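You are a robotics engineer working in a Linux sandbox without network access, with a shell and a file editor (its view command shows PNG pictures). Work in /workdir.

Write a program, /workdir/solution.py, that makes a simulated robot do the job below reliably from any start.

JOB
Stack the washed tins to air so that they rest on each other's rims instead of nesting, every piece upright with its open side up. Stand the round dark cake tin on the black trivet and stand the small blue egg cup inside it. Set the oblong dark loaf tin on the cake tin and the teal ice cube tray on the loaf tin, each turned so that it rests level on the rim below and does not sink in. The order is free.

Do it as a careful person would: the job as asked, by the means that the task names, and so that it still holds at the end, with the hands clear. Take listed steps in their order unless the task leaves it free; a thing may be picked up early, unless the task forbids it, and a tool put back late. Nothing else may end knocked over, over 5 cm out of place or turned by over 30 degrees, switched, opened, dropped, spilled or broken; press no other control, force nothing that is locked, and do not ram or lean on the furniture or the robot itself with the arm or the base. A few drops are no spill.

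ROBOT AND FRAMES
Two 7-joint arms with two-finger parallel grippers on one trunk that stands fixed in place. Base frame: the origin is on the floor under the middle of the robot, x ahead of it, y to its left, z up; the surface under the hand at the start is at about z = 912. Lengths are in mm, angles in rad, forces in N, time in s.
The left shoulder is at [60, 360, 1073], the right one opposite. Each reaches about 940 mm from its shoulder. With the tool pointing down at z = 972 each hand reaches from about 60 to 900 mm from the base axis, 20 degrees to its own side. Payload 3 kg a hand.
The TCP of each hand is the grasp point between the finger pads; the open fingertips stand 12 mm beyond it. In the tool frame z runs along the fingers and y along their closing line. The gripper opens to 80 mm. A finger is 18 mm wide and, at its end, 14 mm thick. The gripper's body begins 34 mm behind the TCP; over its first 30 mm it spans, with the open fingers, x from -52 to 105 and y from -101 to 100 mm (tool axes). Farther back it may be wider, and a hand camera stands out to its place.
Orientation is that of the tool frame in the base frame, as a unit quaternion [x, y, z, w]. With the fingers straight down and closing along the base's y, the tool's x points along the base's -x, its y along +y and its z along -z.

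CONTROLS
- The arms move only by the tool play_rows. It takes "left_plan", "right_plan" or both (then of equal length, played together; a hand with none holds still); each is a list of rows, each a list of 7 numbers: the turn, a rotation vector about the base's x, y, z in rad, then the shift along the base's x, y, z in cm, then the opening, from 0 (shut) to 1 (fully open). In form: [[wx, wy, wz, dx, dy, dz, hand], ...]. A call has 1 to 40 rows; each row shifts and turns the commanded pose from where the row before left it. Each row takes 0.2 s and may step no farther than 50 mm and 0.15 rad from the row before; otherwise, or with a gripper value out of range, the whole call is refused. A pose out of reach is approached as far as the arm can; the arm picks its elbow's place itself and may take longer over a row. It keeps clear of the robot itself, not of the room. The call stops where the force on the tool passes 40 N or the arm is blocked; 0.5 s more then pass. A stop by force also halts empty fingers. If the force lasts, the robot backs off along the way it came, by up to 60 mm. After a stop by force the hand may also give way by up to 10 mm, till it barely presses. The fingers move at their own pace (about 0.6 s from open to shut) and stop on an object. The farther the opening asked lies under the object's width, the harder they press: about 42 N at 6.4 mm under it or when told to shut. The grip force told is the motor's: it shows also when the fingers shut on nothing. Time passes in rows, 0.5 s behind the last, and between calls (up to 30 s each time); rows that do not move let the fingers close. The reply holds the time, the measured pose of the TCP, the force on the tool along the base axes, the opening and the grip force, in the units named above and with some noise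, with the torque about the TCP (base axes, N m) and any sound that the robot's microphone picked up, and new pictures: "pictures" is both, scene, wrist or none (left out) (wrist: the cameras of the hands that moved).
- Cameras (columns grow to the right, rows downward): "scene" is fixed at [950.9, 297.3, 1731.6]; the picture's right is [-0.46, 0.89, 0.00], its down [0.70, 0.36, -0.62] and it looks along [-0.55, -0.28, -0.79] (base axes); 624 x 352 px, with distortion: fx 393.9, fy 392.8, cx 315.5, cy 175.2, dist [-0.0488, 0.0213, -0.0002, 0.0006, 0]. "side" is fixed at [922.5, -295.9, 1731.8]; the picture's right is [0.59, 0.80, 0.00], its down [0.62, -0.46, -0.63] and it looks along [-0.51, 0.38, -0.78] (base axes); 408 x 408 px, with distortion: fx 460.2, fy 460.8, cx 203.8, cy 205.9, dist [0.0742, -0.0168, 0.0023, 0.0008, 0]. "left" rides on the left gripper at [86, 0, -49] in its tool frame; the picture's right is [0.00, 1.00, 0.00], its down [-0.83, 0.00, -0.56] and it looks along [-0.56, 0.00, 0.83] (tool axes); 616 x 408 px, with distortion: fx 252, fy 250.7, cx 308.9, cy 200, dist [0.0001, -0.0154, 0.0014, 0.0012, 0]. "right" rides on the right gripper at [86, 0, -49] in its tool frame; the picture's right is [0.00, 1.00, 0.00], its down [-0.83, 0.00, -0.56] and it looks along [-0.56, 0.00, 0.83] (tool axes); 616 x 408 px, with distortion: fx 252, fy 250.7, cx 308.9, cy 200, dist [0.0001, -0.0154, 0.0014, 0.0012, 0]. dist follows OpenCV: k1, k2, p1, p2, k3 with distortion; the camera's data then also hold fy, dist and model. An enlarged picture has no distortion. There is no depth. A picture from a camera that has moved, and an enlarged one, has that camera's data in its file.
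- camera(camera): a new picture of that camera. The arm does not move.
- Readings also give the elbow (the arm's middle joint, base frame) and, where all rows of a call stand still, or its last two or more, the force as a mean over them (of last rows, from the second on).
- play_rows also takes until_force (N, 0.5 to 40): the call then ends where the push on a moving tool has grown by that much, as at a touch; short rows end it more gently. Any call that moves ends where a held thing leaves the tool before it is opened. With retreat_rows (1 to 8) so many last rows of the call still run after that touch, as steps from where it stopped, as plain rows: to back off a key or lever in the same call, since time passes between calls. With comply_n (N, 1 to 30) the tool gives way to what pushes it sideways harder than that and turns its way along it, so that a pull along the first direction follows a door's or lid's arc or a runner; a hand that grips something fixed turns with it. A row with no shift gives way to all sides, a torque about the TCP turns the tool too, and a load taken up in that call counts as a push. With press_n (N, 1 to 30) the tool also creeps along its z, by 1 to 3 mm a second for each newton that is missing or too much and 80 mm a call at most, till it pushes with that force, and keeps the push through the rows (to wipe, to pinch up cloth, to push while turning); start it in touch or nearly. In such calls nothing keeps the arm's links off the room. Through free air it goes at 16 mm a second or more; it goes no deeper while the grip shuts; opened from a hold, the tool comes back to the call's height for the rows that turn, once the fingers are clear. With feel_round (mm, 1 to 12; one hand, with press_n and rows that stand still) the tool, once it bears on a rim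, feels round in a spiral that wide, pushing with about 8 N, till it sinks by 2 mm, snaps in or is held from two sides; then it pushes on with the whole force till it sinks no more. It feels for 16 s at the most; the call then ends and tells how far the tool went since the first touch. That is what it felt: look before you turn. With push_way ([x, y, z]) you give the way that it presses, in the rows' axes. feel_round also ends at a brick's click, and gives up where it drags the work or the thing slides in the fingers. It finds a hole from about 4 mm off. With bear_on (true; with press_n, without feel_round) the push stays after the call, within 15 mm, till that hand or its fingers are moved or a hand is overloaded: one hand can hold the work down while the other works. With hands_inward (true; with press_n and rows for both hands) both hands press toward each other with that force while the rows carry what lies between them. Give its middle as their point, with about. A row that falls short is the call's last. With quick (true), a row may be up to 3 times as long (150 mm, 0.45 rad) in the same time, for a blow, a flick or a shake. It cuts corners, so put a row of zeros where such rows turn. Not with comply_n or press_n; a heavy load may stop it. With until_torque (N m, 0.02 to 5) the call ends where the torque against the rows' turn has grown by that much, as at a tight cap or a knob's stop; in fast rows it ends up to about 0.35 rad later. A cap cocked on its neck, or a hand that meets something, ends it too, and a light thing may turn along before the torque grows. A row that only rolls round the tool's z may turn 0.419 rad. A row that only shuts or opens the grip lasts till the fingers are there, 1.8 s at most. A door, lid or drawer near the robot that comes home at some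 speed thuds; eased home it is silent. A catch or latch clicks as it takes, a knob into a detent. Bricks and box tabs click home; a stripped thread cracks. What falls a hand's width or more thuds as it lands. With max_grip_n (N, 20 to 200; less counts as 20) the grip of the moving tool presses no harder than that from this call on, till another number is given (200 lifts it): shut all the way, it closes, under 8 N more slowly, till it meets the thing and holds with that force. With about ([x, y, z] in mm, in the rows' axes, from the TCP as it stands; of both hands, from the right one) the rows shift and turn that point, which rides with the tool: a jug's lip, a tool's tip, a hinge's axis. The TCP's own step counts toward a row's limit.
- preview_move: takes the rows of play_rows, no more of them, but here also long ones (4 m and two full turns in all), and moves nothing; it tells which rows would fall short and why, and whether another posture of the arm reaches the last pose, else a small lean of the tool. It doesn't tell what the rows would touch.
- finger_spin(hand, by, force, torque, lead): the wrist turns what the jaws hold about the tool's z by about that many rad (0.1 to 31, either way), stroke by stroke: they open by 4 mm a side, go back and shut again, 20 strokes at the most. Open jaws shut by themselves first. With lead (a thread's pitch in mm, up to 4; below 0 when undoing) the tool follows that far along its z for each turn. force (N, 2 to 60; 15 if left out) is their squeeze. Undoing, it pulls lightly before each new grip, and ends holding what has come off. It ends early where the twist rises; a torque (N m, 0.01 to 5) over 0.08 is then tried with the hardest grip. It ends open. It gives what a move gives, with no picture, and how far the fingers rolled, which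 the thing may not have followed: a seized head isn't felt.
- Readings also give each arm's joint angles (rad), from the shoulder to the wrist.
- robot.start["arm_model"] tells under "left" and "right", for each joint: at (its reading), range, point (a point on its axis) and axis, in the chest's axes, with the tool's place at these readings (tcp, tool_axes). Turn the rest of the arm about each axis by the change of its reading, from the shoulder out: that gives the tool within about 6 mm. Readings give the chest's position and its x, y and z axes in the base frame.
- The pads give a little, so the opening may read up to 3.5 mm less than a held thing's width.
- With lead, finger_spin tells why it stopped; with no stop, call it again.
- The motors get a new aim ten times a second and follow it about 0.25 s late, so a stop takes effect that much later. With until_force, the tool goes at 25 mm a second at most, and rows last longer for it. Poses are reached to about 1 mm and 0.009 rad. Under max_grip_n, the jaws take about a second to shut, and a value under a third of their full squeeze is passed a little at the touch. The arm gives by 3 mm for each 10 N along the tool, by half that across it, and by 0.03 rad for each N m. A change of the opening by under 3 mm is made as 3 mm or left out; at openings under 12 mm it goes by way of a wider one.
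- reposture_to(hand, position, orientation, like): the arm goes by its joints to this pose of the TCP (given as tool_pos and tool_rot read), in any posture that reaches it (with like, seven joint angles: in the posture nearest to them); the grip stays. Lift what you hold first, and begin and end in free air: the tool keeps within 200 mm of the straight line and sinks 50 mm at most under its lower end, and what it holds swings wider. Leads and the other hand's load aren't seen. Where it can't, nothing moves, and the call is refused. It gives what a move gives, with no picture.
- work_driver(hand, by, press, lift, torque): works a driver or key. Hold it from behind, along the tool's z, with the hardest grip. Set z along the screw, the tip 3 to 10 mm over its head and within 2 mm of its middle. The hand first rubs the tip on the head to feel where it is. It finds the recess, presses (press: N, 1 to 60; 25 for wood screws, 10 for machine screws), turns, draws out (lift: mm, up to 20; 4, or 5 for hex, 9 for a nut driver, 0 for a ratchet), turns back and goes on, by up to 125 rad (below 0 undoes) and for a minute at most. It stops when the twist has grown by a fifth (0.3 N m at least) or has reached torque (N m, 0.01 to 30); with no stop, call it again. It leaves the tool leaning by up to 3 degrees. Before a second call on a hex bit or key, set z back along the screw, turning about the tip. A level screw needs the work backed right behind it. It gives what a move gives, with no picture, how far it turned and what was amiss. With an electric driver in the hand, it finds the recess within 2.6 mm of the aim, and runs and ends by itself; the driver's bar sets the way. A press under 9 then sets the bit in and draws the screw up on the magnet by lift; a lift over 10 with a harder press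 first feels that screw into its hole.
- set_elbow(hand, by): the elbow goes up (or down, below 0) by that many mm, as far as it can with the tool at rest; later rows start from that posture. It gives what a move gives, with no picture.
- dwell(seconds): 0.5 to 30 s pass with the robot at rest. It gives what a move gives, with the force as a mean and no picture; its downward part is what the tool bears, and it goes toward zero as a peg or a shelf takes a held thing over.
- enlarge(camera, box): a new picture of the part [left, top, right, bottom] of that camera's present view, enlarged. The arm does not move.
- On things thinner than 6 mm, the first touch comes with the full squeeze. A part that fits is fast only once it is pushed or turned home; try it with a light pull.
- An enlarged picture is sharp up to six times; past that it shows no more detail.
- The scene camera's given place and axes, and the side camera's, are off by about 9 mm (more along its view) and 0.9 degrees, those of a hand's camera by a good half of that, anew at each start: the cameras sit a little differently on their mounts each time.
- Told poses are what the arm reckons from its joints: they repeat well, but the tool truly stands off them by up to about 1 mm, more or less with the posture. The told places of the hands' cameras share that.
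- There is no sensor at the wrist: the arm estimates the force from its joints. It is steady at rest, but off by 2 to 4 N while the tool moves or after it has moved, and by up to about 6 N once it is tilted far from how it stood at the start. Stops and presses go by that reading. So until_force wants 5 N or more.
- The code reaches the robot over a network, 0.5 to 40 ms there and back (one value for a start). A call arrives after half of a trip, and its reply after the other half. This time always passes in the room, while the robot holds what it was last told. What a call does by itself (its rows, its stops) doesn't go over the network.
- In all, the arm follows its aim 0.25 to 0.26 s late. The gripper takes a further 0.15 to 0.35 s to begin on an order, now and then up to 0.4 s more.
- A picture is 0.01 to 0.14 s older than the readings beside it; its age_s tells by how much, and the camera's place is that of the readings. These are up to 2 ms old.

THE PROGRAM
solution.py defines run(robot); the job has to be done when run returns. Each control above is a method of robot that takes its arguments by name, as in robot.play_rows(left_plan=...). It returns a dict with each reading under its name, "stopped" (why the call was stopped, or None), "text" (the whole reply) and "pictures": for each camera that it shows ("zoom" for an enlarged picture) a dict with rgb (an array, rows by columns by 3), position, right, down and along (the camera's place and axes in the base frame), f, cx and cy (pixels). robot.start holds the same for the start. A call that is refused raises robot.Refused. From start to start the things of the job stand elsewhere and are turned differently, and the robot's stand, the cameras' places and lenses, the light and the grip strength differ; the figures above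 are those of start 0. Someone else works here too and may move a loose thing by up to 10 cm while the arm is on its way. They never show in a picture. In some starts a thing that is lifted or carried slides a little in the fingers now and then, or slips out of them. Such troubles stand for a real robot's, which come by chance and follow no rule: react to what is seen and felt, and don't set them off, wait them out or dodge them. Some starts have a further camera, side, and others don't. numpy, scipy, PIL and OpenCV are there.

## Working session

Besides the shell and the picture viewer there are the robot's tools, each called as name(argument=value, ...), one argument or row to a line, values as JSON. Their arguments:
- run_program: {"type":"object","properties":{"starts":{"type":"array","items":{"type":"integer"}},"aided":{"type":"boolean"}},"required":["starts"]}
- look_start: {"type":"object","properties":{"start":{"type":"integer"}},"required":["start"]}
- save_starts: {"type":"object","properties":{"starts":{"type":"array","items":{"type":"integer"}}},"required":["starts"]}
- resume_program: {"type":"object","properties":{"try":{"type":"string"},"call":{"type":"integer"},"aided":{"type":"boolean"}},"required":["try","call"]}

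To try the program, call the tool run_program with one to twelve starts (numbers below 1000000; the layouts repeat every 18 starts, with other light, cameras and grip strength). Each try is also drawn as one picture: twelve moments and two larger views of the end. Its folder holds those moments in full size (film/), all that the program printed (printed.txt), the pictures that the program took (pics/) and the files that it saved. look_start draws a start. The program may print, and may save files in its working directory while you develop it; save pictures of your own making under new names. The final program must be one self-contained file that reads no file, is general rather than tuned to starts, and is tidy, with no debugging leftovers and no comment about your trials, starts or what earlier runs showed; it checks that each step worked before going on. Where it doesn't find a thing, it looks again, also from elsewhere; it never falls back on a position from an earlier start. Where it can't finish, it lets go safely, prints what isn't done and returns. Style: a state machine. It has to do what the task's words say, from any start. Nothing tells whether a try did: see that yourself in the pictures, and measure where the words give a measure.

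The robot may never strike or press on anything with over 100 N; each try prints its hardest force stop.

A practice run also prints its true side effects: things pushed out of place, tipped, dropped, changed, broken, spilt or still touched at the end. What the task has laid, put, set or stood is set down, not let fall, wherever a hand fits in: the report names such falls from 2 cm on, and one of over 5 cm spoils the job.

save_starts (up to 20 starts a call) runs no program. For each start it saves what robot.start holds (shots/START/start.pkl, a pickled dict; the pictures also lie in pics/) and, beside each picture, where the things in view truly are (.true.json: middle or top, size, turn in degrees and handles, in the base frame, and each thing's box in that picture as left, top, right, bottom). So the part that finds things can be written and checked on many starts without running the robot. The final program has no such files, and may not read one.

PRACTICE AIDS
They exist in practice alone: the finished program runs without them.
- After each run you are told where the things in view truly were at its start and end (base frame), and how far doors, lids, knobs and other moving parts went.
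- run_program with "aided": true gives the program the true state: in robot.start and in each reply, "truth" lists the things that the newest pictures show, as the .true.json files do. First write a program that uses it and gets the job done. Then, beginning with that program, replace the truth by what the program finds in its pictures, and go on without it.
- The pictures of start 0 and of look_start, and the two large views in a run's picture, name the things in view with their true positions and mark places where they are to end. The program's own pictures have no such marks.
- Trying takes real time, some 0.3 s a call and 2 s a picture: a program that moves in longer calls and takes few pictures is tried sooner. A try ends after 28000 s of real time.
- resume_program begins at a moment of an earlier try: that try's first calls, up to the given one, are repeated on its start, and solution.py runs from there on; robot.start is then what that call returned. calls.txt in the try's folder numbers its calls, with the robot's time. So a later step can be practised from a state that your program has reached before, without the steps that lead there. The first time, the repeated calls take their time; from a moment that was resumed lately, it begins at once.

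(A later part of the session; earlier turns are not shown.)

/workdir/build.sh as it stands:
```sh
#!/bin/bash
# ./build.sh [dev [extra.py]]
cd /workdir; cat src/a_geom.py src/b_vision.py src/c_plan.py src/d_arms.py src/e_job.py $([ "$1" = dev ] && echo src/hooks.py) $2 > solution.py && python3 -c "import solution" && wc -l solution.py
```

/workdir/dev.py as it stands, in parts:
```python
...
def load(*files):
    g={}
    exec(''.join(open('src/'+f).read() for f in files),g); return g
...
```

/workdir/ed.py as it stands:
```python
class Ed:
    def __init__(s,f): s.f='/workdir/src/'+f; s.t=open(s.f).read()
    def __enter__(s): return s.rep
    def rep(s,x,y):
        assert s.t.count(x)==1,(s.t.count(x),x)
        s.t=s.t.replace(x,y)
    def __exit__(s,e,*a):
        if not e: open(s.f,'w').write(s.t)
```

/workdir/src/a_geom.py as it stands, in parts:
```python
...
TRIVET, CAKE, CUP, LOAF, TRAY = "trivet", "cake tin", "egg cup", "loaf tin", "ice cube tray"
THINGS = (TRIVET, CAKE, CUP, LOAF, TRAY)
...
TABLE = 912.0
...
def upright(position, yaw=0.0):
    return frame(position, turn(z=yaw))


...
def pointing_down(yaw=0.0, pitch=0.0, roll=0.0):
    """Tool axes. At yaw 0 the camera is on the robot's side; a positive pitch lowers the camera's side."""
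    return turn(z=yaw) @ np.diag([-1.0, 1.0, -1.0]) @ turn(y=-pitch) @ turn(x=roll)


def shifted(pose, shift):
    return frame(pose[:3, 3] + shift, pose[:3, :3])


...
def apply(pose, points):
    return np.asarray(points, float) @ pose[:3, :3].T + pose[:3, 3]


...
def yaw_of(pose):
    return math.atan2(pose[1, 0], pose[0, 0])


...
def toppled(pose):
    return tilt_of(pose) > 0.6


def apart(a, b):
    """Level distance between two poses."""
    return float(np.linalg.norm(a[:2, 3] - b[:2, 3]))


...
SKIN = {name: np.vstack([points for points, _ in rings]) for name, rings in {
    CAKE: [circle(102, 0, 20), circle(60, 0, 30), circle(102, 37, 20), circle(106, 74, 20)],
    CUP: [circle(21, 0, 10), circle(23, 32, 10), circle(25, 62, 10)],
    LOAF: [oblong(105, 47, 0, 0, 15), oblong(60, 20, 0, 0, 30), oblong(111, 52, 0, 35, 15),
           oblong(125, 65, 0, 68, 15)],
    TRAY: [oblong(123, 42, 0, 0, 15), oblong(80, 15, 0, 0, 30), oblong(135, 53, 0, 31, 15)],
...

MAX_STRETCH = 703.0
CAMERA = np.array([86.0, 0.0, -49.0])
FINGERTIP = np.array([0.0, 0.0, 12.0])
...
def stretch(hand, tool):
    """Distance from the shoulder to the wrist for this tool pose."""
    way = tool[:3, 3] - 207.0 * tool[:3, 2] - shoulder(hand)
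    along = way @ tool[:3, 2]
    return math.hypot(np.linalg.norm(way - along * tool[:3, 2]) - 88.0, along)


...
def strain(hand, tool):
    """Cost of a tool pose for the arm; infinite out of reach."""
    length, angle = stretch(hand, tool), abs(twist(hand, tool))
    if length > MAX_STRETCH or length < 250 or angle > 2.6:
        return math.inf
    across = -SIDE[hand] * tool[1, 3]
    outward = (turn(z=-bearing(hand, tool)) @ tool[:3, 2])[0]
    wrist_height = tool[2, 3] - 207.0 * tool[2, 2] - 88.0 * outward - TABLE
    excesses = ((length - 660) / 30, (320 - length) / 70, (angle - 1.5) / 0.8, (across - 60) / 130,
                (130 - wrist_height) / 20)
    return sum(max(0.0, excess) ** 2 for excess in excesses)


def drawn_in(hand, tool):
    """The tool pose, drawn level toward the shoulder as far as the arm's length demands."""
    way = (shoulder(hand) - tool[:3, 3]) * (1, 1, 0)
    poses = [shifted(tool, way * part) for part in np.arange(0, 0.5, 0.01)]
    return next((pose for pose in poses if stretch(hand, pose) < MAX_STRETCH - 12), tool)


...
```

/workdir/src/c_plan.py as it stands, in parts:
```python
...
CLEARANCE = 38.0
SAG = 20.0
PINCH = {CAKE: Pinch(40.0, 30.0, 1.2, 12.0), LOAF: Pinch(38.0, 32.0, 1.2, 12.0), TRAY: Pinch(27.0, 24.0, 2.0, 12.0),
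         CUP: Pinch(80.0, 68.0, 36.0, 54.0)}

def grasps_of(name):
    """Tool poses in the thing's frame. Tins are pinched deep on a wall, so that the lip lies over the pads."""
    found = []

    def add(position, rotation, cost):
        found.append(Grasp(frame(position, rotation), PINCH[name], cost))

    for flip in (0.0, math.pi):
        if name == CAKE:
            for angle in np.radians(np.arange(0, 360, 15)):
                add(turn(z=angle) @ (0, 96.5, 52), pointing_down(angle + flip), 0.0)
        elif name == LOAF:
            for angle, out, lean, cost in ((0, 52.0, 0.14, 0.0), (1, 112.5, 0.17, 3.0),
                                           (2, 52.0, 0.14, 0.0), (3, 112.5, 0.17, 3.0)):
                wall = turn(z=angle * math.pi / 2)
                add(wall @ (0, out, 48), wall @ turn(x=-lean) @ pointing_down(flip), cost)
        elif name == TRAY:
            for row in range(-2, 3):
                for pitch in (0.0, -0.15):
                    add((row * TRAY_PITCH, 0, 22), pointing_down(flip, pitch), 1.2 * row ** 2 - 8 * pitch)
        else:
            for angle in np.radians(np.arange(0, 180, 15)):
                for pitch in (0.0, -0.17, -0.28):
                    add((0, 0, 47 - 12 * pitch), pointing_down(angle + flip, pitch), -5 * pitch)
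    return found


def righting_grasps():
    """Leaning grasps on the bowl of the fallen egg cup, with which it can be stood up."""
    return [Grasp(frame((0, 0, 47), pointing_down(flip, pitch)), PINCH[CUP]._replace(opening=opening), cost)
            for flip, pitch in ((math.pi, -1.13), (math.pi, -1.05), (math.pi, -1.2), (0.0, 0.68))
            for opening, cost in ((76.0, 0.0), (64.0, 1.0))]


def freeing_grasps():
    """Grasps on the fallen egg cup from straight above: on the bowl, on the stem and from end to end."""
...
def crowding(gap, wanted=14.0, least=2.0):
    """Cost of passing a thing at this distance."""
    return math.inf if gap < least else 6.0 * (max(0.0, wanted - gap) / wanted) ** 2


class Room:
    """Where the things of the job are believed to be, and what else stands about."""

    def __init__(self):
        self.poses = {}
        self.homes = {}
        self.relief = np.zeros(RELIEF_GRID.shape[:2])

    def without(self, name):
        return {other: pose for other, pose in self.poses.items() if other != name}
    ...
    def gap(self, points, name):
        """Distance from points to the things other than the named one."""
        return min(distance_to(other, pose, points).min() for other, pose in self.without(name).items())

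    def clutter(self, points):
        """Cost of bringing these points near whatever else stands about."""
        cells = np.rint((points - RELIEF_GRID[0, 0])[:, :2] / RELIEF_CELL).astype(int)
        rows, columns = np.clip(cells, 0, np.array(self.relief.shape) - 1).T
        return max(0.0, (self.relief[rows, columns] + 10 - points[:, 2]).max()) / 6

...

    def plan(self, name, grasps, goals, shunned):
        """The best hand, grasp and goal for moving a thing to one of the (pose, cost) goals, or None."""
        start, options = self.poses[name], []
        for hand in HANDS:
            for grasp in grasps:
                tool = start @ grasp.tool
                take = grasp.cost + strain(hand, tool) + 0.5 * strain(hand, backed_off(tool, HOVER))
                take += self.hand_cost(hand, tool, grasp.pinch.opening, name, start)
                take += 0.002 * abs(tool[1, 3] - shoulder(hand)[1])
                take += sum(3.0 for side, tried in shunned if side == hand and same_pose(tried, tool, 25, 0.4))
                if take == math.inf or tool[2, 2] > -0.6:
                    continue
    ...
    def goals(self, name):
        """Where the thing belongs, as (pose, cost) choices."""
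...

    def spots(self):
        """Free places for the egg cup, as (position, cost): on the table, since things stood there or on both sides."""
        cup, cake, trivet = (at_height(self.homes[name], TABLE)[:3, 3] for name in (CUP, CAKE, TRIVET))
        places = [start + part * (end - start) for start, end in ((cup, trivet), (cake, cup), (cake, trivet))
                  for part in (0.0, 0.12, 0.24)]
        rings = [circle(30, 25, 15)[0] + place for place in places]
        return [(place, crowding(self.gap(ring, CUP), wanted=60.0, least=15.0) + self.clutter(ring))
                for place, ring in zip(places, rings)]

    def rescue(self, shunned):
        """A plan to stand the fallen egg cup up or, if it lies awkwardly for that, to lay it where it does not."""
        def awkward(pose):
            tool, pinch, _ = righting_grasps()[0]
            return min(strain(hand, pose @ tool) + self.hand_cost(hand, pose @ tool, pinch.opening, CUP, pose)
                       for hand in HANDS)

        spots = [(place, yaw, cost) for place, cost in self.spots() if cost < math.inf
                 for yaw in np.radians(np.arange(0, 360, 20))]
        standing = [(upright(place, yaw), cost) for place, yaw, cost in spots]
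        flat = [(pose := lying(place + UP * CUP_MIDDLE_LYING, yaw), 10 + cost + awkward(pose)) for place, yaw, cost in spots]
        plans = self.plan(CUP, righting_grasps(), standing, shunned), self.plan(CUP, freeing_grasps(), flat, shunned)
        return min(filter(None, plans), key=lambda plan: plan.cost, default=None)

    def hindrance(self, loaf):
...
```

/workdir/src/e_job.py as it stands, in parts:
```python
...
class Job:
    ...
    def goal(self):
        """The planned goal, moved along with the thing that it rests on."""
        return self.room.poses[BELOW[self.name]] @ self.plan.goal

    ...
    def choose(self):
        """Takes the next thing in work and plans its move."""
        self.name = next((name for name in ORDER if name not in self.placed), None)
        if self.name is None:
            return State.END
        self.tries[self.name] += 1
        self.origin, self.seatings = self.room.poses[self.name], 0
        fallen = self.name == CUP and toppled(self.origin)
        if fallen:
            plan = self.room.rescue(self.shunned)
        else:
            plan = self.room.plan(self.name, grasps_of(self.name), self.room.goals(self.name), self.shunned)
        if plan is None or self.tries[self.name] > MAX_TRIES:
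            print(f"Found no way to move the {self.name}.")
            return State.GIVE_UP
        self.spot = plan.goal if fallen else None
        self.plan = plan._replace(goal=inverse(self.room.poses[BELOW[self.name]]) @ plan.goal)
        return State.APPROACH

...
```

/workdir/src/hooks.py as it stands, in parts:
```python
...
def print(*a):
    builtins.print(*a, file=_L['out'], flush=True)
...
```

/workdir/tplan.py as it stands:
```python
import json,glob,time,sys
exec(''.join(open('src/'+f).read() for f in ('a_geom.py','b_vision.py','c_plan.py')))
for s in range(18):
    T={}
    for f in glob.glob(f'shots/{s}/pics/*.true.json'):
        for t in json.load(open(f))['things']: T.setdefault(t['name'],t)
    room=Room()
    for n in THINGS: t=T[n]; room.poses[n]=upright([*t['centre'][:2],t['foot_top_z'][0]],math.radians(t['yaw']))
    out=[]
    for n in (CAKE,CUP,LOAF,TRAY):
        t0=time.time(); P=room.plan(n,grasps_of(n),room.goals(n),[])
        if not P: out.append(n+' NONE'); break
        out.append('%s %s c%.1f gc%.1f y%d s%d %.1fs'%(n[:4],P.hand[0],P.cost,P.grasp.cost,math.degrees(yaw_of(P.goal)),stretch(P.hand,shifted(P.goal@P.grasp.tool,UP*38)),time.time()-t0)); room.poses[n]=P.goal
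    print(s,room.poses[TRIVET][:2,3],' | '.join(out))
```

```bash
cd /workdir && cat runs/013_start0/out.txt; cp solution_dev_012.py solution.py
```

```text
left 1150 0 700 got 700.5 True [-0.3 -0.1  0.7]  [0.8 0.5 0.6]
left 1150 0 704 got 704.4 True [-0.1 -0.6  0.6]  [1.6 1.  1.5]
left 1150 0 708 got 708.0 True [ 0.2  0.5 -1.2]  [1.3 0.7 1.1]
left 1150 0 712 got 712.1 True [-0.2 -0.1  0.6]  [-0.3  0.2  1.1]
left 1150 0 716 got 716.9 True [ 0.5 -0.4  0.4]  [1.5 0.2 1. ]
left 1150 0 720 got 719.1 True [-0.8 -0.3 -1. ]  [ 2.  -0.3  0.5]
left 1150 1.5 700 got 700.0 True [-0.6 -0.7  0.2]  [ 1.  -0.2  0.7]
left 1150 1.5 704 got 703.9 True [ 0.   0.4 -0.2]  [ 0.5 -0.1  1.5]
left 1150 1.5 708 got 708.0 True [-0.2  0.4 -0.2]  [2.  0.4 1. ]
left 1150 1.5 712 got 712.8 True [ 0.6 -0.6  0.1]  [ 2.1  0.3 -0.1]
left 1150 1.5 716 got 716.3 True [-0.   0.3 -0.2]  [2.  0.4 1.5]
left 1150 1.5 720 got 719.2 True [-0.2 -0.1 -0.1]  [2.3 0.7 0.3]
left 1150 -1.5 700 got 700.3 True [ 0.4  0.1 -0.1]  [1.5 0.9 0.4]
left 1150 -1.5 704 got 704.1 True [-0.8 -0.3  0.9]  [0.5 1.2 0.4]
left 1150 -1.5 708 got 708.1 True [0.5 0.8 0. ]  [ 0.2 -0.5  0.2]
left 1150 -1.5 712 got 712.9 True [ 0.2 -0.8 -0.2]  [ 1.4 -1.6  0.6]
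left 1150 -1.5 716 got 716.0 True [-0.4  0.4  0.4]  [ 1.1 -1.2  0.8]
left 1150 -1.5 720 got 719.0 True [-0.3  1.  -0.6]  [ 4.  -0.3  1.7]
left 1100 -2.2 700 got 699.2 True [-0.3 -0.1 -1.2]  [ 0.1 -0.8  2.4]
left 1100 -2.2 704 got 704.9 True [ 0.1 -0.4  0.5]  [ 0.6 -1.   1.5]
left 1100 -2.2 708 got 708.1 True [-0.4  0.2  0.3]  [ 0.9 -1.2  1.8]
left 1100 -2.2 712 got 711.8 True [ 0.3  0.5 -0.6]  [ 1.5 -0.9  0.8]
left 1100 -2.2 716 got 717.0 True [ 0.2 -0.7  1. ]  [2.6 0.6 0.3]
left 1100 -2.2 720 got 719.3 True [-0.6  0.2 -0.7]  [ 1.6 -0.1  0.4]
left 1200 0.7 700 got 700.4 True [-0.1 -0.4 -0.7]  [ 1.1  0.5 -0.5]
left 1200 0.7 704 got 703.3 True [-0.6  0.6  0. ]  [ 1.9 -0.2 -0.4]
left 1200 0.7 708 got 708.8 True [ 0.4 -0.2 -0.2]  [ 0.7 -0.1  1.3]
left 1200 0.7 712 got 711.4 True [-0.6 -0.4 -0. ]  [1.  0.8 2.7]
left 1200 0.7 716 got 716.9 True [ 0.5 -0.1  0.6]  [0.5 0.6 0.2]
left 1200 0.7 720 got 719.1 True [-0.3  0.5 -0.9]  [ 0.2  0.6 -1.2]
right 1150 0 700 got 699.8 True [-0.2 -0.5 -0. ]  [-0.4 -0.4  0.6]
right 1150 0 704 got 704.6 True [-0.1  0.   0.8]  [ 0.7  0.7 -0.2]
right 1150 0 708 got 708.1 True [ 0.4 -0.  -0.9]  [0.1 0.3 0.1]
right 1150 0 712 got 711.7 True [-0.3  0.   0.4]  [-0.3  1.2  0.1]
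right 1150 0 716 got 716.8 True [ 0.5 -0.2  0.6]  [ 0.2 -1.1  0.6]
right 1150 0 720 got 719.3 True [-0.7 -0.1 -1. ]  [ 0.4 -0.2  0.6]
right 1150 1.5 700 got 700.8 True [0.1 0.7 0.4]  [ 1.4 -1.5  2. ]
right 1150 1.5 704 got 703.7 True [-0.8 -0.3  0.1]  [ 0.4  0.5 -0.1]
right 1150 1.5 708 got 708.7 True [0.2 0.4 0.4]  [0.5 0.9 0.9]
right 1150 1.5 712 got 712.2 True [-0.3 -0.5 -0.4]  [1.  0.3 0.2]
right 1150 1.5 716 got 716.0 True [0.4 0.4 0.3]  [-0.9 -0.6  0. ]
right 1150 1.5 720 got 719.5 True [ 0.   0.1 -0.6]  [ 0.5 -0.8 -0.9]
right 1150 -1.5 700 got 699.7 True [ 0.2 -0.5 -0.6]  [ 1.9 -0.4  0. ]
right 1150 -1.5 704 got 704.2 True [-0.4  0.   0.8]  [ 1.6  0.5 -0.1]
right 1150 -1.5 708 got 708.3 True [ 0.1  0.  -0.1]  [-0.6  2.2 -0.5]
right 1150 -1.5 712 got 712.1 True [-0.4  0.1 -0. ]  [0.7 0.8 0. ]
right 1150 -1.5 716 got 716.8 True [0.4 0.3 0.3]  [0.9 0.2 0.8]
right 1150 -1.5 720 got 718.8 True [ 0.  -0.2 -0.7]  [0.1 0.4 0.3]
right 1100 2.2 700 got 700.0 True [-0.7  0.5  0.8]  [-0.6 -0.1  1.1]
right 1100 2.2 704 got 704.6 True [ 0.1 -0.5  0.1]  [-0.2 -0.1 -0.2]
right 1100 2.2 708 got 708.3 True [ 0.4  0.2 -0.6]  [-0.2  0.2 -1.2]
right 1100 2.2 712 got 711.4 True [-1.1  0.2 -0.3]  [ 0.1  0.6 -0.4]
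right 1100 2.2 716 got 716.4 True [ 0.6 -0.2  0.7]  [-0.5 -0.6  1. ]
right 1100 2.2 720 got 718.7 True [-0.2 -0.2  1.5]  [0.1 0.2 0.8]
right 1200 0.7 700 got 699.7 True [-0.4  0.1 -0.2]  [0.7 0.2 0.1]
right 1200 0.7 704 got 704.0 True [-0.3 -0.4  1.4]  [-0.2  0.9  0.6]
right 1200 0.7 708 got 708.5 True [ 0.1 -0.3 -0.9]  [0.2 0.9 2.1]
right 1200 0.7 712 got 712.5 True [0.5 0.3 0.2]  [-0.3 -0.1 -0.3]
right 1200 0.7 716 got 715.8 True [-0.6  0.  -0.3]  [0.2 1.  0.5]
right 1200 0.7 720 got 719.2 True [-0.8  0.2 -0.6]  [1.2 0.9 0.4]
```

```bash
cd /workdir && python3 - <<'EOF'
from ed import Ed
with Ed('a_geom.py') as rep:
    rep("MAX_STRETCH = 703.0\n", "MAX_STRETCH = 715.0\nEASY_STRETCH = 695.0\n")
    rep("""    excesses = ((length - 660) / 30, (320 - length) / 70, (angle - 1.5) / 0.8, (across - 60) / 130,
                (130 - wrist_height) / 20)""", """    excesses = ((length - 660) / 30, (length - EASY_STRETCH) / 5, (320 - length) / 70, (angle - 1.5) / 0.8,
                (across - 60) / 130, (130 - wrist_height) / 20)""")
    rep("stretch(hand, pose) < MAX_STRETCH - 12", "stretch(hand, pose) < EASY_STRETCH")
EOF
python3 tplan.py
cat > tmoved.py <<'EOF'
import json,glob,time,sys
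from multiprocessing import Pool
exec(''.join(open('src/'+f).read() for f in ('a_geom.py','b_vision.py','c_plan.py')))
def one(s):
    rng=np.random.default_rng(s)
    T={}
    for f in glob.glob(f'shots/{s}/pics/*.true.json'):
        for t in json.load(open(f))['things']: T.setdefault(t['name'],t)
    room=Room()
    for n in THINGS: t=T[n]; room.poses[n]=upright([*t['centre'][:2],t['foot_top_z'][0]],math.radians(t['yaw']))
    out=[]
    for n in (CAKE,CUP,LOAF,TRAY):
        home=room.poses[n]; costs=[]
        for a in np.arange(0,6.28,0.785):
          for d in (100,):
            p=upright(home[:3,3]+d*np.array([math.cos(a),math.sin(a),0]),yaw_of(home)+rng.normal()*0.05)
            if room.gap(apply(p,SKIN[n]),n)<5: continue
            room.poses[n]=p
            P=room.plan(n,grasps_of(n),room.goals(n),[])
            if not P or P.cost>14: out.append('%d %s at %s: %s'%(s,n,np.round(p[:2,3]),P and '%.1f %s'%(P.cost,P.hand)))
        room.poses[n]=home
        room.poses[n]=room.plan(n,grasps_of(n),room.goals(n),[]).goal
    return out
if __name__=='__main__':
    with Pool(4) as p:
        for o in p.map(one,range(18)):
            for l in o: print(l)
EOF
nproc; time python3 tmoved.py
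```

```text
0 [690. 100.] cake l c0.4 gc0.0 y-91 s585 0.8s | egg  r c3.4 gc-0.0 y-63 s662 1.1s | loaf l c0.1 gc0.0 y-14 s628 0.3s | ice  l c1.3 gc0.0 y-105 s651 0.3s
1 [740. 100.] cake l c0.4 gc0.0 y0 s588 0.7s | egg  r c8.7 gc0.9 y-101 s666 0.9s | loaf l c0.4 gc0.0 y22 s624 0.2s | ice  l c2.9 gc1.2 y-67 s671 0.2s
2 [740.   0.] cake l c0.6 gc0.0 y14 s638 0.5s | egg  r c2.6 gc-0.0 y-52 s651 1.0s | loaf l c4.9 gc0.0 y74 s639 0.4s | ice  r c4.5 gc2.4 y-15 s685 0.4s
3 [640.  50.] cake l c0.5 gc0.0 y14 s513 1.1s | egg  r c4.3 gc0.9 y69 s643 1.0s | loaf l c0.1 gc0.0 y160 s604 0.2s | ice  r c1.2 gc0.0 y70 s677 0.2s
4 [740.  50.] cake l c0.5 gc0.0 y0 s643 0.5s | egg  r c4.3 gc-0.0 y-27 s675 1.0s | loaf l c1.3 gc0.0 y-163 s645 0.2s | ice  l c4.8 gc1.2 y-72 s690 0.2s
5 [740.   0.] cake l c0.6 gc0.0 y14 s638 0.7s | egg  r c2.7 gc-0.0 y49 s651 0.9s | loaf l c4.8 gc0.0 y59 s637 0.2s | ice  r c5.6 gc2.4 y164 s685 0.4s
6 [740. 100.] cake l c0.4 gc0.0 y0 s654 0.6s | egg  r c8.5 gc0.9 y-11 s666 1.0s | loaf l c0.6 gc0.0 y-157 s624 0.2s | ice  l c2.9 gc1.2 y-67 s671 0.2s
7 [690. 100.] cake l c0.4 gc0.0 y0 s583 0.7s | egg  r c3.0 gc-0.0 y137 s662 1.0s | loaf l c0.1 gc0.0 y-14 s628 0.3s | ice  l c1.3 gc0.0 y75 s651 0.3s
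8 [740.  50.] cake l c0.5 gc0.0 y0 s643 0.7s | egg  r c4.0 gc-0.0 y-40 s675 0.9s | loaf l c1.1 gc0.0 y29 s632 0.2s | ice  l c7.0 gc1.2 y-60 s685 0.2s
9 [740.   0.] cake l c0.6 gc0.0 y-163 s604 0.7s | egg  r c2.8 gc-0.0 y-123 s667 1.0s | loaf r c5.1 gc0.0 y-58 s637 0.3s | ice  r c5.3 gc1.2 y31 s699 0.2s
10 [740. 100.] cake l c0.4 gc0.0 y0 s654 0.8s | egg  r c8.6 gc0.9 y-99 s666 1.0s | loaf l c0.5 gc0.0 y-160 s628 0.2s | ice  l c3.2 gc1.2 y-70 s673 0.2s
11 [690. 100.] cake l c0.4 gc0.0 y0 s583 0.8s | egg  r c2.9 gc-0.0 y151 s662 1.1s | loaf l c0.1 gc0.0 y-14 s628 0.3s | ice  l c1.3 gc0.0 y75 s651 0.3s
12 [690.  50.] cake l c0.5 gc0.0 y14 s545 1.5s | egg  r c2.0 gc-0.0 y122 s649 2.1s | loaf l c0.1 gc0.0 y174 s630 0.2s | ice  l c2.1 gc0.0 y84 s670 0.4s
13 [690.  50.] cake l c0.4 gc0.0 y-5 s605 1.1s | egg  r c2.0 gc-0.0 y64 s649 1.6s | loaf l c0.1 gc0.0 y-11 s638 0.3s | ice  l c2.1 gc0.0 y78 s670 0.3s
14 [690.  50.] cake l c0.5 gc0.0 y14 s575 0.9s | egg  r c1.9 gc-0.0 y-99 s649 1.3s | loaf l c0.2 gc0.0 y-8 s632 0.3s | ice  r c3.8 gc1.2 y-98 s694 0.3s
15 [740.  50.] cake l c0.5 gc0.0 y0 s643 0.9s | egg  r c3.9 gc-0.0 y-161 s675 1.2s | loaf l c1.4 gc0.0 y14 s647 0.3s | ice  l c4.9 gc1.2 y-75 s691 0.3s
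16 [740. 100.] cake l c0.4 gc0.0 y0 s588 0.8s | egg  r c8.2 gc0.9 y-139 s668 1.2s | loaf l c0.3 gc0.0 y22 s626 0.2s | ice  l c3.8 gc1.2 y-68 s672 0.3s
17 [690.  50.] cake l c0.5 gc0.0 y14 s545 1.0s | egg  r c2.1 gc-0.0 y-47 s649 1.4s | loaf l c0.2 gc0.0 y-16 s645 0.3s | ice  r c3.3 gc1.2 y-106 s691 0.3s
2
1 ice cube tray at [680. -90.]: 17.7 left
3 egg cup at [ 289. -401.]: 18.6 left
8 ice cube tray at [ 632. -267.]: None
8 ice cube tray at [ 532. -367.]: None
8 ice cube tray at [ 603. -338.]: None
10 ice cube tray at [ 645. -244.]: 22.3 left
16 ice cube tray at [ 551. -259.]: 14.2 left
16 ice cube tray at [ 622. -230.]: 23.2 left
real	3m47.621s
user	7m10.428s
sys	0m0.607s
```

```bash
cd /workdir && python3 - <<'EOF'
from ed import Ed
with Ed('c_plan.py') as rep:
    rep("SAG = 20.0\n", "SAG = 20.0\nRELAY_COST = 8.0\n")
    rep('''class Room:
''', '''def cheapest(*plans):
    return min(filter(None, plans), key=lambda plan: plan.cost, default=None)


class Room:
''')
    rep('''    def plan(self, name, grasps, goals, shunned):
        """The best hand, grasp and goal for moving a thing to one of the (pose, cost) goals, or None."""
        start, options = self.poses[name], []
''', '''    def plan(self, name, start, grasps, goals, shunned=()):
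        """The best hand, grasp and goal for moving a thing to one of the (pose, cost) goals, or None."""
        options = []
''')
    rep('''    def spots(self):
''', '''    def stacking(self, name, start, shunned=()):
        return self.plan(name, start, grasps_of(name), self.goals(name), shunned)

    def relay(self, name, shunned):
        """A plan to move a thing to a vacated place from which it is easier to stack. Its cost covers both moves."""
        start, stops = self.poses[name], []
        for home in (self.homes[name], self.homes[CAKE]):
            stop = upright((*home[:2, 3], TABLE), yaw_of(self.homes[name]))
            body = apply(stop, SKIN[name])
            cost = RELAY_COST + crowding(self.gap(body, name), wanted=25.0, least=8.0) + self.clutter(body)
            if cost < math.inf and apart(stop, start) > 25 and (onward := self.stacking(name, stop)):
                stops.append((stop, cost + onward.cost))
        return self.plan(name, start, grasps_of(name), stops, shunned)

    def spots(self):
''')
    rep('''        plans = self.plan(CUP, righting_grasps(), standing, shunned), self.plan(CUP, freeing_grasps(), flat, shunned)
        return min(filter(None, plans), key=lambda plan: plan.cost, default=None)
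''', '''        return cheapest(self.plan(CUP, self.poses[CUP], righting_grasps(), standing, shunned),
                        self.plan(CUP, self.poses[CUP], freeing_grasps(), flat, shunned))
''')
with Ed('e_job.py') as rep:
    rep('''        fallen = self.name == CUP and toppled(self.origin)
        if fallen:
            plan = self.room.rescue(self.shunned)
        else:
            plan = self.room.plan(self.name, grasps_of(self.name), self.room.goals(self.name), self.shunned)
''', '''        if self.name == CUP and toppled(self.origin):
            direct, plan = None, self.room.rescue(self.shunned)
        else:
            direct = plan = self.room.stacking(self.name, self.origin, self.shunned)
            if direct is None or direct.cost > 1.5 * RELAY_COST:
                plan = cheapest(direct, self.room.relay(self.name, self.shunned))
''')
    rep("self.spot = plan.goal if fallen else None", "self.spot = None if plan is direct else plan.goal")
EOF
sed -i 's/room.plan(n,grasps_of(n),room.goals(n),\[\])/room.stacking(n,room.poses[n])/g' tplan.py tmoved.py
cat > trelay.py <<'EOF'
import json,glob,time,sys
exec(''.join(open('src/'+f).read() for f in ('a_geom.py','b_vision.py','c_plan.py')))
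def setup(s,upto):
    T={}
    for f in glob.glob(f'shots/{s}/pics/*.true.json'):
        for t in json.load(open(f))['things']: T.setdefault(t['name'],t)
    room=Room()
    for n in THINGS: t=T[n]; room.poses[n]=upright([*t['centre'][:2],t['foot_top_z'][0]],math.radians(t['yaw']))
    room.homes=dict(room.poses)
    for n in (CAKE,CUP,LOAF,TRAY):
        if n==upto: return room
        room.poses[n]=room.stacking(n,room.poses[n]).goal
for s,n,xy in ((1,TRAY,(680,-90)),(3,CUP,(289,-401)),(8,TRAY,(632,-267)),(8,TRAY,(532,-367)),(8,TRAY,(603,-338)),(10,TRAY,(645,-244)),(16,TRAY,(551,-259)),(16,TRAY,(622,-230))):
    room=setup(s,n); room.poses[n]=upright((*xy,TABLE),yaw_of(room.poses[n]))
    t=time.time(); D=room.stacking(n,room.poses[n]); R=room.relay(n,[])
    print(s,n,xy,'direct',D and (D.hand,round(D.cost,1)),'relay',R and (R.hand,round(R.cost,1),np.round(R.goal[:2,3])),'%.1f'%(time.time()-t), np.round(room.homes[n][:2,3]),np.round(room.homes[CAKE][:2,3]))
EOF
python3 trelay.py
```

```text
1 ice cube tray (680, -90) direct ('left', np.float64(8.0)) relay ('right', np.float64(16.1), array([580., -90.])) 1.2 [580. -90.] [530. 100.]
3 egg cup (289, -401) direct ('left', np.float64(18.6)) relay ('left', np.float64(27.5), array([430.,  50.])) 5.7 [ 360. -330.] [430.  50.]
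8 ice cube tray (632, -267) direct None relay ('right', np.float64(15.2), array([ 532., -267.])) 0.7 [ 532. -267.] [530.  50.]
8 ice cube tray (532, -367) direct None relay ('right', np.float64(15.1), array([ 532., -267.])) 0.6 [ 532. -267.] [530.  50.]
8 ice cube tray (603, -338) direct None relay ('right', np.float64(15.1), array([ 532., -267.])) 0.6 [ 532. -267.] [530.  50.]
10 ice cube tray (645, -244) direct ('left', np.float64(16.1)) relay ('right', np.float64(11.5), array([ 574., -173.])) 0.7 [ 574. -173.] [530. 100.]
16 ice cube tray (551, -259) direct ('left', np.float64(12.8)) relay ('right', np.float64(12.0), array([ 551., -159.])) 1.0 [ 551. -159.] [530. 100.]
16 ice cube tray (622, -230) direct ('left', np.float64(26.9)) relay ('right', np.float64(12.1), array([ 551., -159.])) 1.2 [ 551. -159.] [530. 100.]
```

```bash
cd /workdir && python3 - <<'EOF'
from ed import Ed
with Ed('c_plan.py') as rep:
    rep('''                for pitch in (0.0, -0.17, -0.28):
                    add((0, 0, 47 - 12 * pitch), pointing_down(angle + flip, pitch), -5 * pitch)
''', '''                for pitch, z, cost in ((0.0, 47, 0.0), (-0.17, 49, 0.85), (-0.28, 50, 1.4), (-0.6, 50, 6.0)):
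                    add((0, 0, z), pointing_down(angle + flip, pitch), cost)
''')
    rep('''        start, stops = self.poses[name], []
        for home in (self.homes[name], self.homes[CAKE]):
            stop = upright((*home[:2, 3], TABLE), yaw_of(self.homes[name]))
''', '''        start, stops = self.poses[name], []
        for home, swing in ((name, 0.0), (CAKE, 0.0), (CAKE, math.pi / 2)):
            stop = upright((*self.homes[home][:2, 3], TABLE), yaw_of(self.homes[name]) + swing)
''')
EOF
python3 trelay.py; python3 tplan.py
```

```text
1 ice cube tray (680, -90) direct ('left', np.float64(8.0)) relay ('right', np.float64(16.1), array([580., -90.])) 1.2 [580. -90.] [530. 100.]
3 egg cup (289, -401) direct ('right', np.float64(14.8)) relay ('right', np.float64(17.3), array([430.,  50.])) 7.8 [ 360. -330.] [430.  50.]
8 ice cube tray (632, -267) direct None relay ('right', np.float64(15.2), array([ 532., -267.])) 0.7 [ 532. -267.] [530.  50.]
8 ice cube tray (532, -367) direct None relay ('right', np.float64(15.1), array([ 532., -267.])) 0.9 [ 532. -267.] [530.  50.]
8 ice cube tray (603, -338) direct None relay ('right', np.float64(15.1), array([ 532., -267.])) 0.8 [ 532. -267.] [530.  50.]
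10 ice cube tray (645, -244) direct ('left', np.float64(16.1)) relay ('right', np.float64(11.5), array([ 574., -173.])) 0.7 [ 574. -173.] [530. 100.]
16 ice cube tray (551, -259) direct ('left', np.float64(12.8)) relay ('right', np.float64(12.0), array([ 551., -159.])) 1.2 [ 551. -159.] [530. 100.]
16 ice cube tray (622, -230) direct ('left', np.float64(26.9)) relay ('right', np.float64(12.1), array([ 551., -159.])) 1.9 [ 551. -159.] [530. 100.]
0 [690. 100.] cake l c0.4 gc0.0 y-91 s585 1.1s | egg  r c3.4 gc0.0 y-63 s662 1.9s | loaf l c0.1 gc0.0 y-14 s628 0.3s | ice  l c1.3 gc0.0 y-105 s651 0.3s
1 [740. 100.] cake l c0.4 gc0.0 y0 s588 1.0s | egg  r c8.8 gc0.8 y-101 s666 1.4s | loaf l c0.4 gc0.0 y22 s624 0.2s | ice  l c2.9 gc1.2 y-67 s671 0.2s
2 [740.   0.] cake l c0.6 gc0.0 y14 s638 0.8s | egg  r c2.6 gc0.0 y-52 s651 1.5s | loaf l c4.9 gc0.0 y74 s639 0.3s | ice  r c4.5 gc2.4 y-15 s685 0.3s
3 [640.  50.] cake l c0.5 gc0.0 y14 s513 0.9s | egg  r c4.4 gc0.8 y69 s643 1.2s | loaf l c0.1 gc0.0 y160 s604 0.3s | ice  r c1.2 gc0.0 y70 s677 0.3s
4 [740.  50.] cake l c0.5 gc0.0 y0 s643 1.0s | egg  r c4.3 gc0.0 y-27 s675 1.9s | loaf l c1.3 gc0.0 y-163 s645 0.2s | ice  l c4.8 gc1.2 y-72 s690 0.2s
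5 [740.   0.] cake l c0.6 gc0.0 y14 s638 0.6s | egg  r c2.7 gc0.0 y49 s651 1.1s | loaf l c4.8 gc0.0 y59 s637 0.4s | ice  r c5.6 gc2.4 y164 s685 0.5s
6 [740. 100.] cake l c0.4 gc0.0 y0 s654 1.2s | egg  r c8.5 gc0.8 y-11 s666 1.9s | loaf l c0.6 gc0.0 y-157 s624 0.4s | ice  l c2.9 gc1.2 y-67 s671 0.4s
7 [690. 100.] cake l c0.4 gc0.0 y0 s583 1.0s | egg  r c3.0 gc0.0 y137 s662 1.5s | loaf l c0.1 gc0.0 y-14 s628 0.3s | ice  l c1.3 gc0.0 y75 s651 0.3s
8 [740.  50.] cake l c0.5 gc0.0 y0 s643 0.7s | egg  r c4.0 gc0.0 y-40 s675 0.7s | loaf l c1.1 gc0.0 y29 s632 0.2s | ice  l c7.0 gc1.2 y-60 s685 0.1s
9 [740.   0.] cake l c0.6 gc0.0 y-163 s604 0.4s | egg  r c2.8 gc0.0 y-123 s667 1.3s | loaf r c5.1 gc0.0 y-58 s637 0.3s | ice  r c5.3 gc1.2 y31 s699 0.3s
10 [740. 100.] cake l c0.4 gc0.0 y0 s654 0.8s | egg  r c8.6 gc0.8 y-99 s666 1.2s | loaf l c0.5 gc0.0 y-160 s628 0.2s | ice  l c3.2 gc1.2 y-70 s673 0.2s
11 [690. 100.] cake l c0.4 gc0.0 y0 s583 0.8s | egg  r c2.9 gc0.0 y151 s662 1.3s | loaf l c0.1 gc0.0 y-14 s628 0.2s | ice  l c1.3 gc0.0 y75 s651 0.2s
12 [690.  50.] cake l c0.5 gc0.0 y14 s545 0.5s | egg  r c2.0 gc0.0 y122 s649 1.0s | loaf l c0.1 gc0.0 y174 s630 0.1s | ice  l c2.1 gc0.0 y84 s670 0.2s
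13 [690.  50.] cake l c0.4 gc0.0 y-5 s605 0.5s | egg  r c2.0 gc0.0 y64 s649 0.8s | loaf l c0.1 gc0.0 y-11 s638 0.2s | ice  l c2.1 gc0.0 y78 s670 0.3s
14 [690.  50.] cake l c0.5 gc0.0 y14 s575 0.7s | egg  r c1.9 gc0.0 y-99 s649 1.5s | loaf l c0.2 gc0.0 y-8 s632 0.4s | ice  r c3.8 gc1.2 y-98 s694 0.4s
15 [740.  50.] cake l c0.5 gc0.0 y0 s643 1.4s | egg  r c3.9 gc0.0 y-161 s675 1.5s | loaf l c1.4 gc0.0 y14 s647 0.3s | ice  l c4.9 gc1.2 y-75 s691 0.3s
16 [740. 100.] cake l c0.4 gc0.0 y0 s588 0.8s | egg  r c8.2 gc0.8 y-139 s668 1.5s | loaf l c0.3 gc0.0 y22 s626 0.1s | ice  l c3.8 gc1.2 y-68 s672 0.2s
17 [690.  50.] cake l c0.5 gc0.0 y14 s545 0.4s | egg  r c2.1 gc0.0 y-47 s649 1.2s | loaf l c0.2 gc0.0 y-16 s645 0.3s | ice  r c3.3 gc1.2 y-106 s691 0.3s
```

```bash
cd /workdir && cat src/m_cup.py && cat > src/m_relay.py <<'EOF'


_stacking = Room.stacking
_forced = set()
def stacking(self, name, start, shunned=None):
    if shunned is not None and name not in _forced and name != CAKE:
        _forced.add(name)
        self.homes[name] = shifted(self.homes[name], (-20, 35 * np.sign(start[1, 3]), 0))
        return None
    return _stacking(self, name, start, shunned or ())
Room.stacking = stacking
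EOF
./build.sh dev src/m_relay.py
```

```text
_carry = Job.carry
def carry(self):
    if self.name == CUP and not getattr(self, 'dropped', 0):
        self.dropped = 1; A, h = self.arms, self.hand
        rng = np.random.default_rng(int(self.origin[0, 3] * 100))
        t = A.tool(h); to = self.room.poses[TRAY][:3, 3] - t[:3, 3]; to[2] = 0
        off = to / np.linalg.norm(to) * rng.uniform(0, 50) + np.r_[rng.uniform(0, 40), rng.uniform(-20, 20), 8]
        R = pointing_down(rng.uniform(0.8, 2.0), -1.15)
        A.go(h, shifted(t, UP * 70), frame(t[:3, 3] + off + UP * 70, R), frame(t[:3, 3] + off, R))
        A.grip(h, 80.0); self.robot.dwell(seconds=2)
        return State.SEARCH
    return _carry(self)
Job.carry = carry
ORDER = (CAKE, CUP)
1527 solution.py
```

run_program(
  starts=[8,10,3,5],
  aided=true,
)

```text
start 8: the program ran to its end; ended at 353 s after 171 calls; force stops 0; side effects: none; picture: runs/014_start8/film.png
truly, at the start (base frame, mm): cake tin middle [530.0, 50.0, 949.0], turned 0.0 degrees; trivet middle [740.0, 50.0, 921.0], turned -90.0 degrees; egg cup middle [649.0, -415.0, 943.0], turned -70.0 degrees; loaf tin middle [600.0, 270.0, 947.0], turned 0.0 degrees; ice cube tray middle [532.0, -267.0, 928.0], turned -94.0 degrees; saucepan lid middle [953.0, -116.0, 1027.0], turned -130.0 degrees; saucepan middle [900.0, -180.0, 961.0], turned -130.0 degrees; flask cup middle [1050.0, -319.0, 1144.0], turned -90.0 degrees
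truly, at the end (base frame, mm): cake tin middle [739.0, 48.0, 967.0], turned -1.0 degrees; trivet middle [740.0, 50.0, 921.0], turned -90.0 degrees; egg cup middle [702.0, 22.0, 965.0], turned -35.0 degrees; loaf tin middle [740.0, 47.0, 1040.0], turned 75.0 degrees; ice cube tray middle [741.0, 48.0, 1091.0], turned 0.0 degrees
truly, parts that move: top left unit drawer slides from 0 (shut) to 600 (open) mm: 0 at the start, 0 to 0 on the way, 0 at the end; dial turns from 0 (shut) to 355 (open) degrees: 0 at the start, 0 to 0 on the way, 0 at the end; dishwasher program dial turns from 0 (shut) to 240 (open) degrees: 0 at the start, 0 to 0 on the way, 0 at the end

start 10: the program ran to its end; ended at 343 s after 166 calls; force stops 0; side effects: none; picture: runs/014_start10/film.png
truly, at the start (base frame, mm): cake tin middle [530.0, 100.0, 949.0], turned 0.0 degrees; trivet middle [740.0, 100.0, 921.0], turned -90.0 degrees; egg cup middle [559.0, -387.0, 943.0], turned -159.0 degrees; loaf tin middle [632.0, 316.0, 947.0], turned 170.0 degrees; ice cube tray middle [574.0, -173.0, 928.0], turned -84.0 degrees; tea towel middle [618.0, 600.0, 915.0], its own corners [[493.0, 442.0, 913.0], [498.0, 443.0, 915.0], [497.0, 450.0, 916.0], [498.0, 454.0, 918.0]], 26% lying open
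truly, at the end (base frame, mm): cake tin middle [737.0, 99.0, 967.0], turned -60.0 degrees; trivet middle [740.0, 100.0, 921.0], turned -90.0 degrees; egg cup middle [726.0, 109.0, 965.0], turned -69.0 degrees; loaf tin middle [737.0, 98.0, 1040.0], turned -159.0 degrees; ice cube tray middle [737.0, 99.0, 1091.0], turned -69.0 degrees
truly, parts that move: top left unit drawer slides from 0 (shut) to 600 (open) mm: 0 at the start, 0 to 0 on the way, 0 at the end; dial turns from 0 (shut) to 355 (open) degrees: 0 at the start, 0 to 0 on the way, 0 at the end; dishwasher program dial turns from 0 (shut) to 240 (open) degrees: 0 at the start, 0 to 0 on the way, 0 at the end; second left unit drawer slides from 0 (shut) to 600 (open) mm: 0 at the start, 0 to 0 on the way, 0 at the end

start 3: the program ran to its end; ended at 361 s after 176 calls; force stops 0; side effects: none; picture: runs/014_start3/film.png
truly, at the start (base frame, mm): cake tin middle [430.0, 50.0, 949.0], turned 0.0 degrees; trivet middle [640.0, 50.0, 921.0], turned -90.0 degrees; egg cup middle [360.0, -330.0, 943.0], turned -21.0 degrees; loaf tin middle [450.0, 264.0, 947.0], turned 176.0 degrees; ice cube tray middle [480.0, -140.0, 928.0], turned 0.0 degrees; tea towel middle [518.0, 550.0, 915.0], its own corners [[393.0, 392.0, 913.0], [398.0, 393.0, 915.0], [397.0, 400.0, 916.0], [397.0, 405.0, 918.0]], 26% lying open; saucepan lid middle [853.0, -116.0, 1027.0], turned -130.0 degrees; colander middle [840.0, 380.0, 974.0], turned -80.0 degrees
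truly, at the end (base frame, mm): cake tin middle [639.0, 47.0, 967.0], turned 18.0 degrees; trivet middle [640.0, 50.0, 921.0], turned -90.0 degrees; egg cup middle [628.0, 56.0, 965.0], turned -22.0 degrees; loaf tin middle [638.0, 45.0, 1040.0], turned 161.0 degrees; ice cube tray middle [637.0, 45.0, 1091.0], turned 71.0 degrees
truly, parts that move: dishwasher program dial turns from 0 (shut) to 240 (open) degrees: 0 at the start, 0 to 0 on the way, 0 at the end; dial turns from 0 (shut) to 355 (open) degrees: 0 at the start, 0 to 0 on the way, 0 at the end; top left unit drawer slides from 0 (shut) to 600 (open) mm: 0 at the start, 0 to 0 on the way, 0 at the end

start 5: the program ran to its end; ended at 339 s after 166 calls; force stops 0; side effects: none; picture: runs/014_start5/film.png
truly, at the start (base frame, mm): cake tin middle [530.0, 0.0, 949.0], turned 0.0 degrees; trivet middle [740.0, 0.0, 921.0], turned -90.0 degrees; egg cup middle [780.0, -466.0, 943.0], turned 20.0 degrees; loaf tin middle [600.0, 220.0, 947.0], turned 0.0 degrees; ice cube tray middle [534.0, -200.0, 928.0], turned 12.0 degrees
truly, at the end (base frame, mm): cake tin middle [739.0, -2.0, 967.0], turned 11.0 degrees; trivet middle [740.0, 0.0, 921.0], turned -90.0 degrees; egg cup middle [702.0, -29.0, 965.0], turned 50.0 degrees; loaf tin middle [740.0, -1.0, 1040.0], turned 120.0 degrees; ice cube tray middle [740.0, -2.0, 1091.0], turned 30.0 degrees
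truly, parts that move: top left unit drawer slides from 0 (shut) to 600 (open) mm: 0 at the start, 0 to 0 on the way, 0 at the end; dial turns from 0 (shut) to 355 (open) degrees: 0 at the start, 0 to 0 on the way, 0 at the end; dishwasher program dial turns from 0 (shut) to 240 (open) degrees: 0 at the start, 0 to 0 on the way, 0 at the end
```

```bash
cd /workdir && python3 digest.py 014 6 0.5 | cut -c1-200; grep -h -A2 "^CHOOSE" runs/014_start8/out.txt | grep -v "^APPROACH\|^--" | cut -c1-160
```

```text
== 014_start3
   ALIGN cake tin #7 | sight trivet sup 0.48 share 0.17 err [-0.8, -3.0, -0.5] yaw -0.1 tilt 0.3/0
   PARK egg cup #15 | move {'right': [-0.1, -0.7, 9.5]} SHORT stopped in row 10 (right hand) (force)
   SEARCH egg cup #16 | !! MOVED egg cup [360.0, -330.0, 943.0] -> [430.0, 49.0, 943.0] yaw -21.0 -21.0 tilt 0 (in work: egg cup)
   APPROACH egg cup #18 | !! MOVED egg cup [430.0, 49.0, 943.0] -> [480.0, 6.0, 943.0] yaw -21.0 -21.0 tilt 0 (in work: egg cup)
   PARK loaf tin #33 | move {'left': [1.0, 0.3, 10.2]} SHORT stopped in row 10 (left hand) (force)
   SEARCH loaf tin #34 | !! MOVED loaf tin [450.0, 264.0, 947.0] -> [430.0, 298.0, 947.0] yaw 176.0 176.0 tilt 0 (in work: loaf tin)
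   LIFT loaf tin #38 | roam loaf tin sup 0.69 share 0.77 err [8.1, 2.9, 0.9] yaw 0.7 tilt 4.0/1
   PARK ice cube tray #48 | move {'right': [0.8, -0.7, 8.7]} SHORT stopped in row 10 (right hand) (force)
   SEARCH ice cube tray #49 | !! MOVED ice cube tray [480.0, -140.0, 928.0] -> [460.0, -175.0, 928.0] yaw 0.0 0.0 tilt 0 (in work: ice cube tray)
== 014_start5
   PARK egg cup #15 | move {'right': [-0.2, -0.0, 9.4]} SHORT stopped in row 10 (right hand) (force)
   SEARCH egg cup #16 | !! MOVED egg cup [780.0, -466.0, 943.0] -> [759.0, -500.0, 943.0] yaw 20.0 20.0 tilt 0 (in work: egg cup)
   PARK loaf tin #30 | move {'left': [1.3, -0.7, 10.0]} SHORT stopped in row 10 (left hand) (force)
   SEARCH loaf tin #31 | !! MOVED loaf tin [600.0, 220.0, 947.0] -> [530.0, 1.0, 947.0] yaw 0.0 90.0 tilt 0 (in work: loaf tin)
   PARK ice cube tray #45 | move {'right': [-0.3, 0.0, 9.3]} SHORT stopped in row 10 (right hand) (force)
   SEARCH ice cube tray #46 | !! MOVED ice cube tray [534.0, -200.0, 928.0] -> [513.0, -235.0, 928.0] yaw 12.0 12.0 tilt 0 (in work: ice cube tray)
== 014_start8
   APPROACH egg cup #12 | !! MOVED egg cup [649.0, -415.0, 943.0] -> [716.0, -441.0, 943.0] yaw -70.0 -64.0 tilt 0 (in work: egg cup)
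   PARK loaf tin #27 | move {'left': [-0.9, -0.1, 9.0]} SHORT stopped in row 10 (left hand) (force)
   SEARCH loaf tin #28 | !! MOVED loaf tin [600.0, 270.0, 947.0] -> [530.0, 52.0, 947.0] yaw 0.0 90.0 tilt 0 (in work: loaf tin)
   PARK ice cube tray #42 | move {'right': [-0.1, 0.0, 9.2]} SHORT stopped in row 10 (right hand) (force)
   SEARCH ice cube tray #43 | !! MOVED ice cube tray [532.0, -267.0, 928.0] -> [512.0, -302.0, 928.0] yaw -94.0 -94.0 tilt 0 (in work: ice cube tray)
   LIFT ice cube tray #47 | move {'right': [0.0, -0.3, 0.0]} ok stopped in row 3 (right hand): the held thing left the tool (force)
   SEARCH ice cube tray #48 | The ice cube tray slipped out of the fingers.
                            | !! MOVED ice cube tray [512.0, -302.0, 928.0] -> [513.0, -298.0, 928.0] yaw -94.0 -94.0 tilt 0 (in work: ice cube tray)
== 014_start10
   PARK egg cup #15 | move {'right': [-0.3, -0.3, 9.7]} SHORT stopped in row 10 (right hand) (force)
   SEARCH egg cup #16 | !! MOVED egg cup [559.0, -387.0, 943.0] -> [530.0, 99.0, 943.0] yaw -159.0 -69.0 tilt 0 (in work: egg cup)
   PARK loaf tin #30 | move {'left': [1.5, -0.4, 10.6]} SHORT stopped in row 10 (left hand) (force)
   SEARCH loaf tin #31 | !! MOVED loaf tin [632.0, 316.0, 947.0] -> [614.0, 350.0, 947.0] yaw 170.0 171.0 tilt 0 (in work: loaf tin)
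   PARK ice cube tray #45 | move {'right': [0.1, 0.4, 9.7]} SHORT stopped in row 10 (right hand) (force)
   SEARCH ice cube tray #46 | !! MOVED ice cube tray [574.0, -173.0, 928.0] -> [555.0, -207.0, 928.0] yaw -84.0 -84.0 tilt 0 (in work: ice cube tray)
CHOOSE None #2 t 13.2
     cake tin left cost 0.5 g [ 0. 96. 52.] gc 0.0 at [533. 147. 963.] to [743. 146. 982.] twist 1.18 1.06 stretch 442 638
CHOOSE cake tin #11 t 78.3
     spot tilt 0; tool tilts 0 0 Pinch(opening=80.0, release=68.0, least=36.0, most=54.0)
     egg cup right cost 11.6 g [ 0.  0. 47.] gc 0.0 at [ 649. -416.  959.] to [530.  50. 959.] twist -1.48 -0.72 stretch 512 544
CHOOSE egg cup #14 t 107.3
     egg cup right cost 3.8 g [ 0.  0. 47.] gc 0.0 at [ 715. -442.  959.] to [699.  21. 980.] twist -0.66 -0.80 stretch 579 665
CHOOSE egg cup #23 t 148.7
     spot tilt 0; tool tilts 10 10 Pinch(opening=38.0, release=32.0, least=1.2, most=12.0)
     loaf tin left cost 14.5 g [-112.    0.   48.] gc 3.0 at [488. 270. 959.] to [530. -62. 960.] twist -0.56 1.56 stretch 325 577
CHOOSE loaf tin #29 t 186.9
     loaf tin left cost 1.2 g [ 0. 52. 48.] gc 0.0 at [478.  51. 960.] to [ 688.   61. 1052.] twist -0.11 -0.59 stretch 417 605
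CHOOSE loaf tin #38 t 233.7
     spot tilt 0; tool tilts 0 0 Pinch(opening=27.0, release=24.0, least=2.0, most=12.0)
     ice cube tray right cost 14.9 g [ 0.  0. 22.] gc 0.0 at [ 532. -269.  933.] to [ 512. -304.  934.] twist 0.52 0.58 stretch 398 373
CHOOSE ice cube tray #44 t 271.2
     ice cube tray right cost 6.7 g [36.  0. 22.] gc 2.4 at [ 514. -268.  934.] to [ 704.   46. 1096.] twist 0.45 1.75 stretch 391 683
CHOOSE ice cube tray #49 t 304.1
     ice cube tray right cost 6.7 g [36.  0. 22.] gc 2.4 at [ 515. -264.  933.] to [ 704.   46. 1096.] twist 0.44 1.75 stretch 393 683
CHOOSE ice cube tray #58 t 353.2
cake tin: in place
egg cup: in place
```

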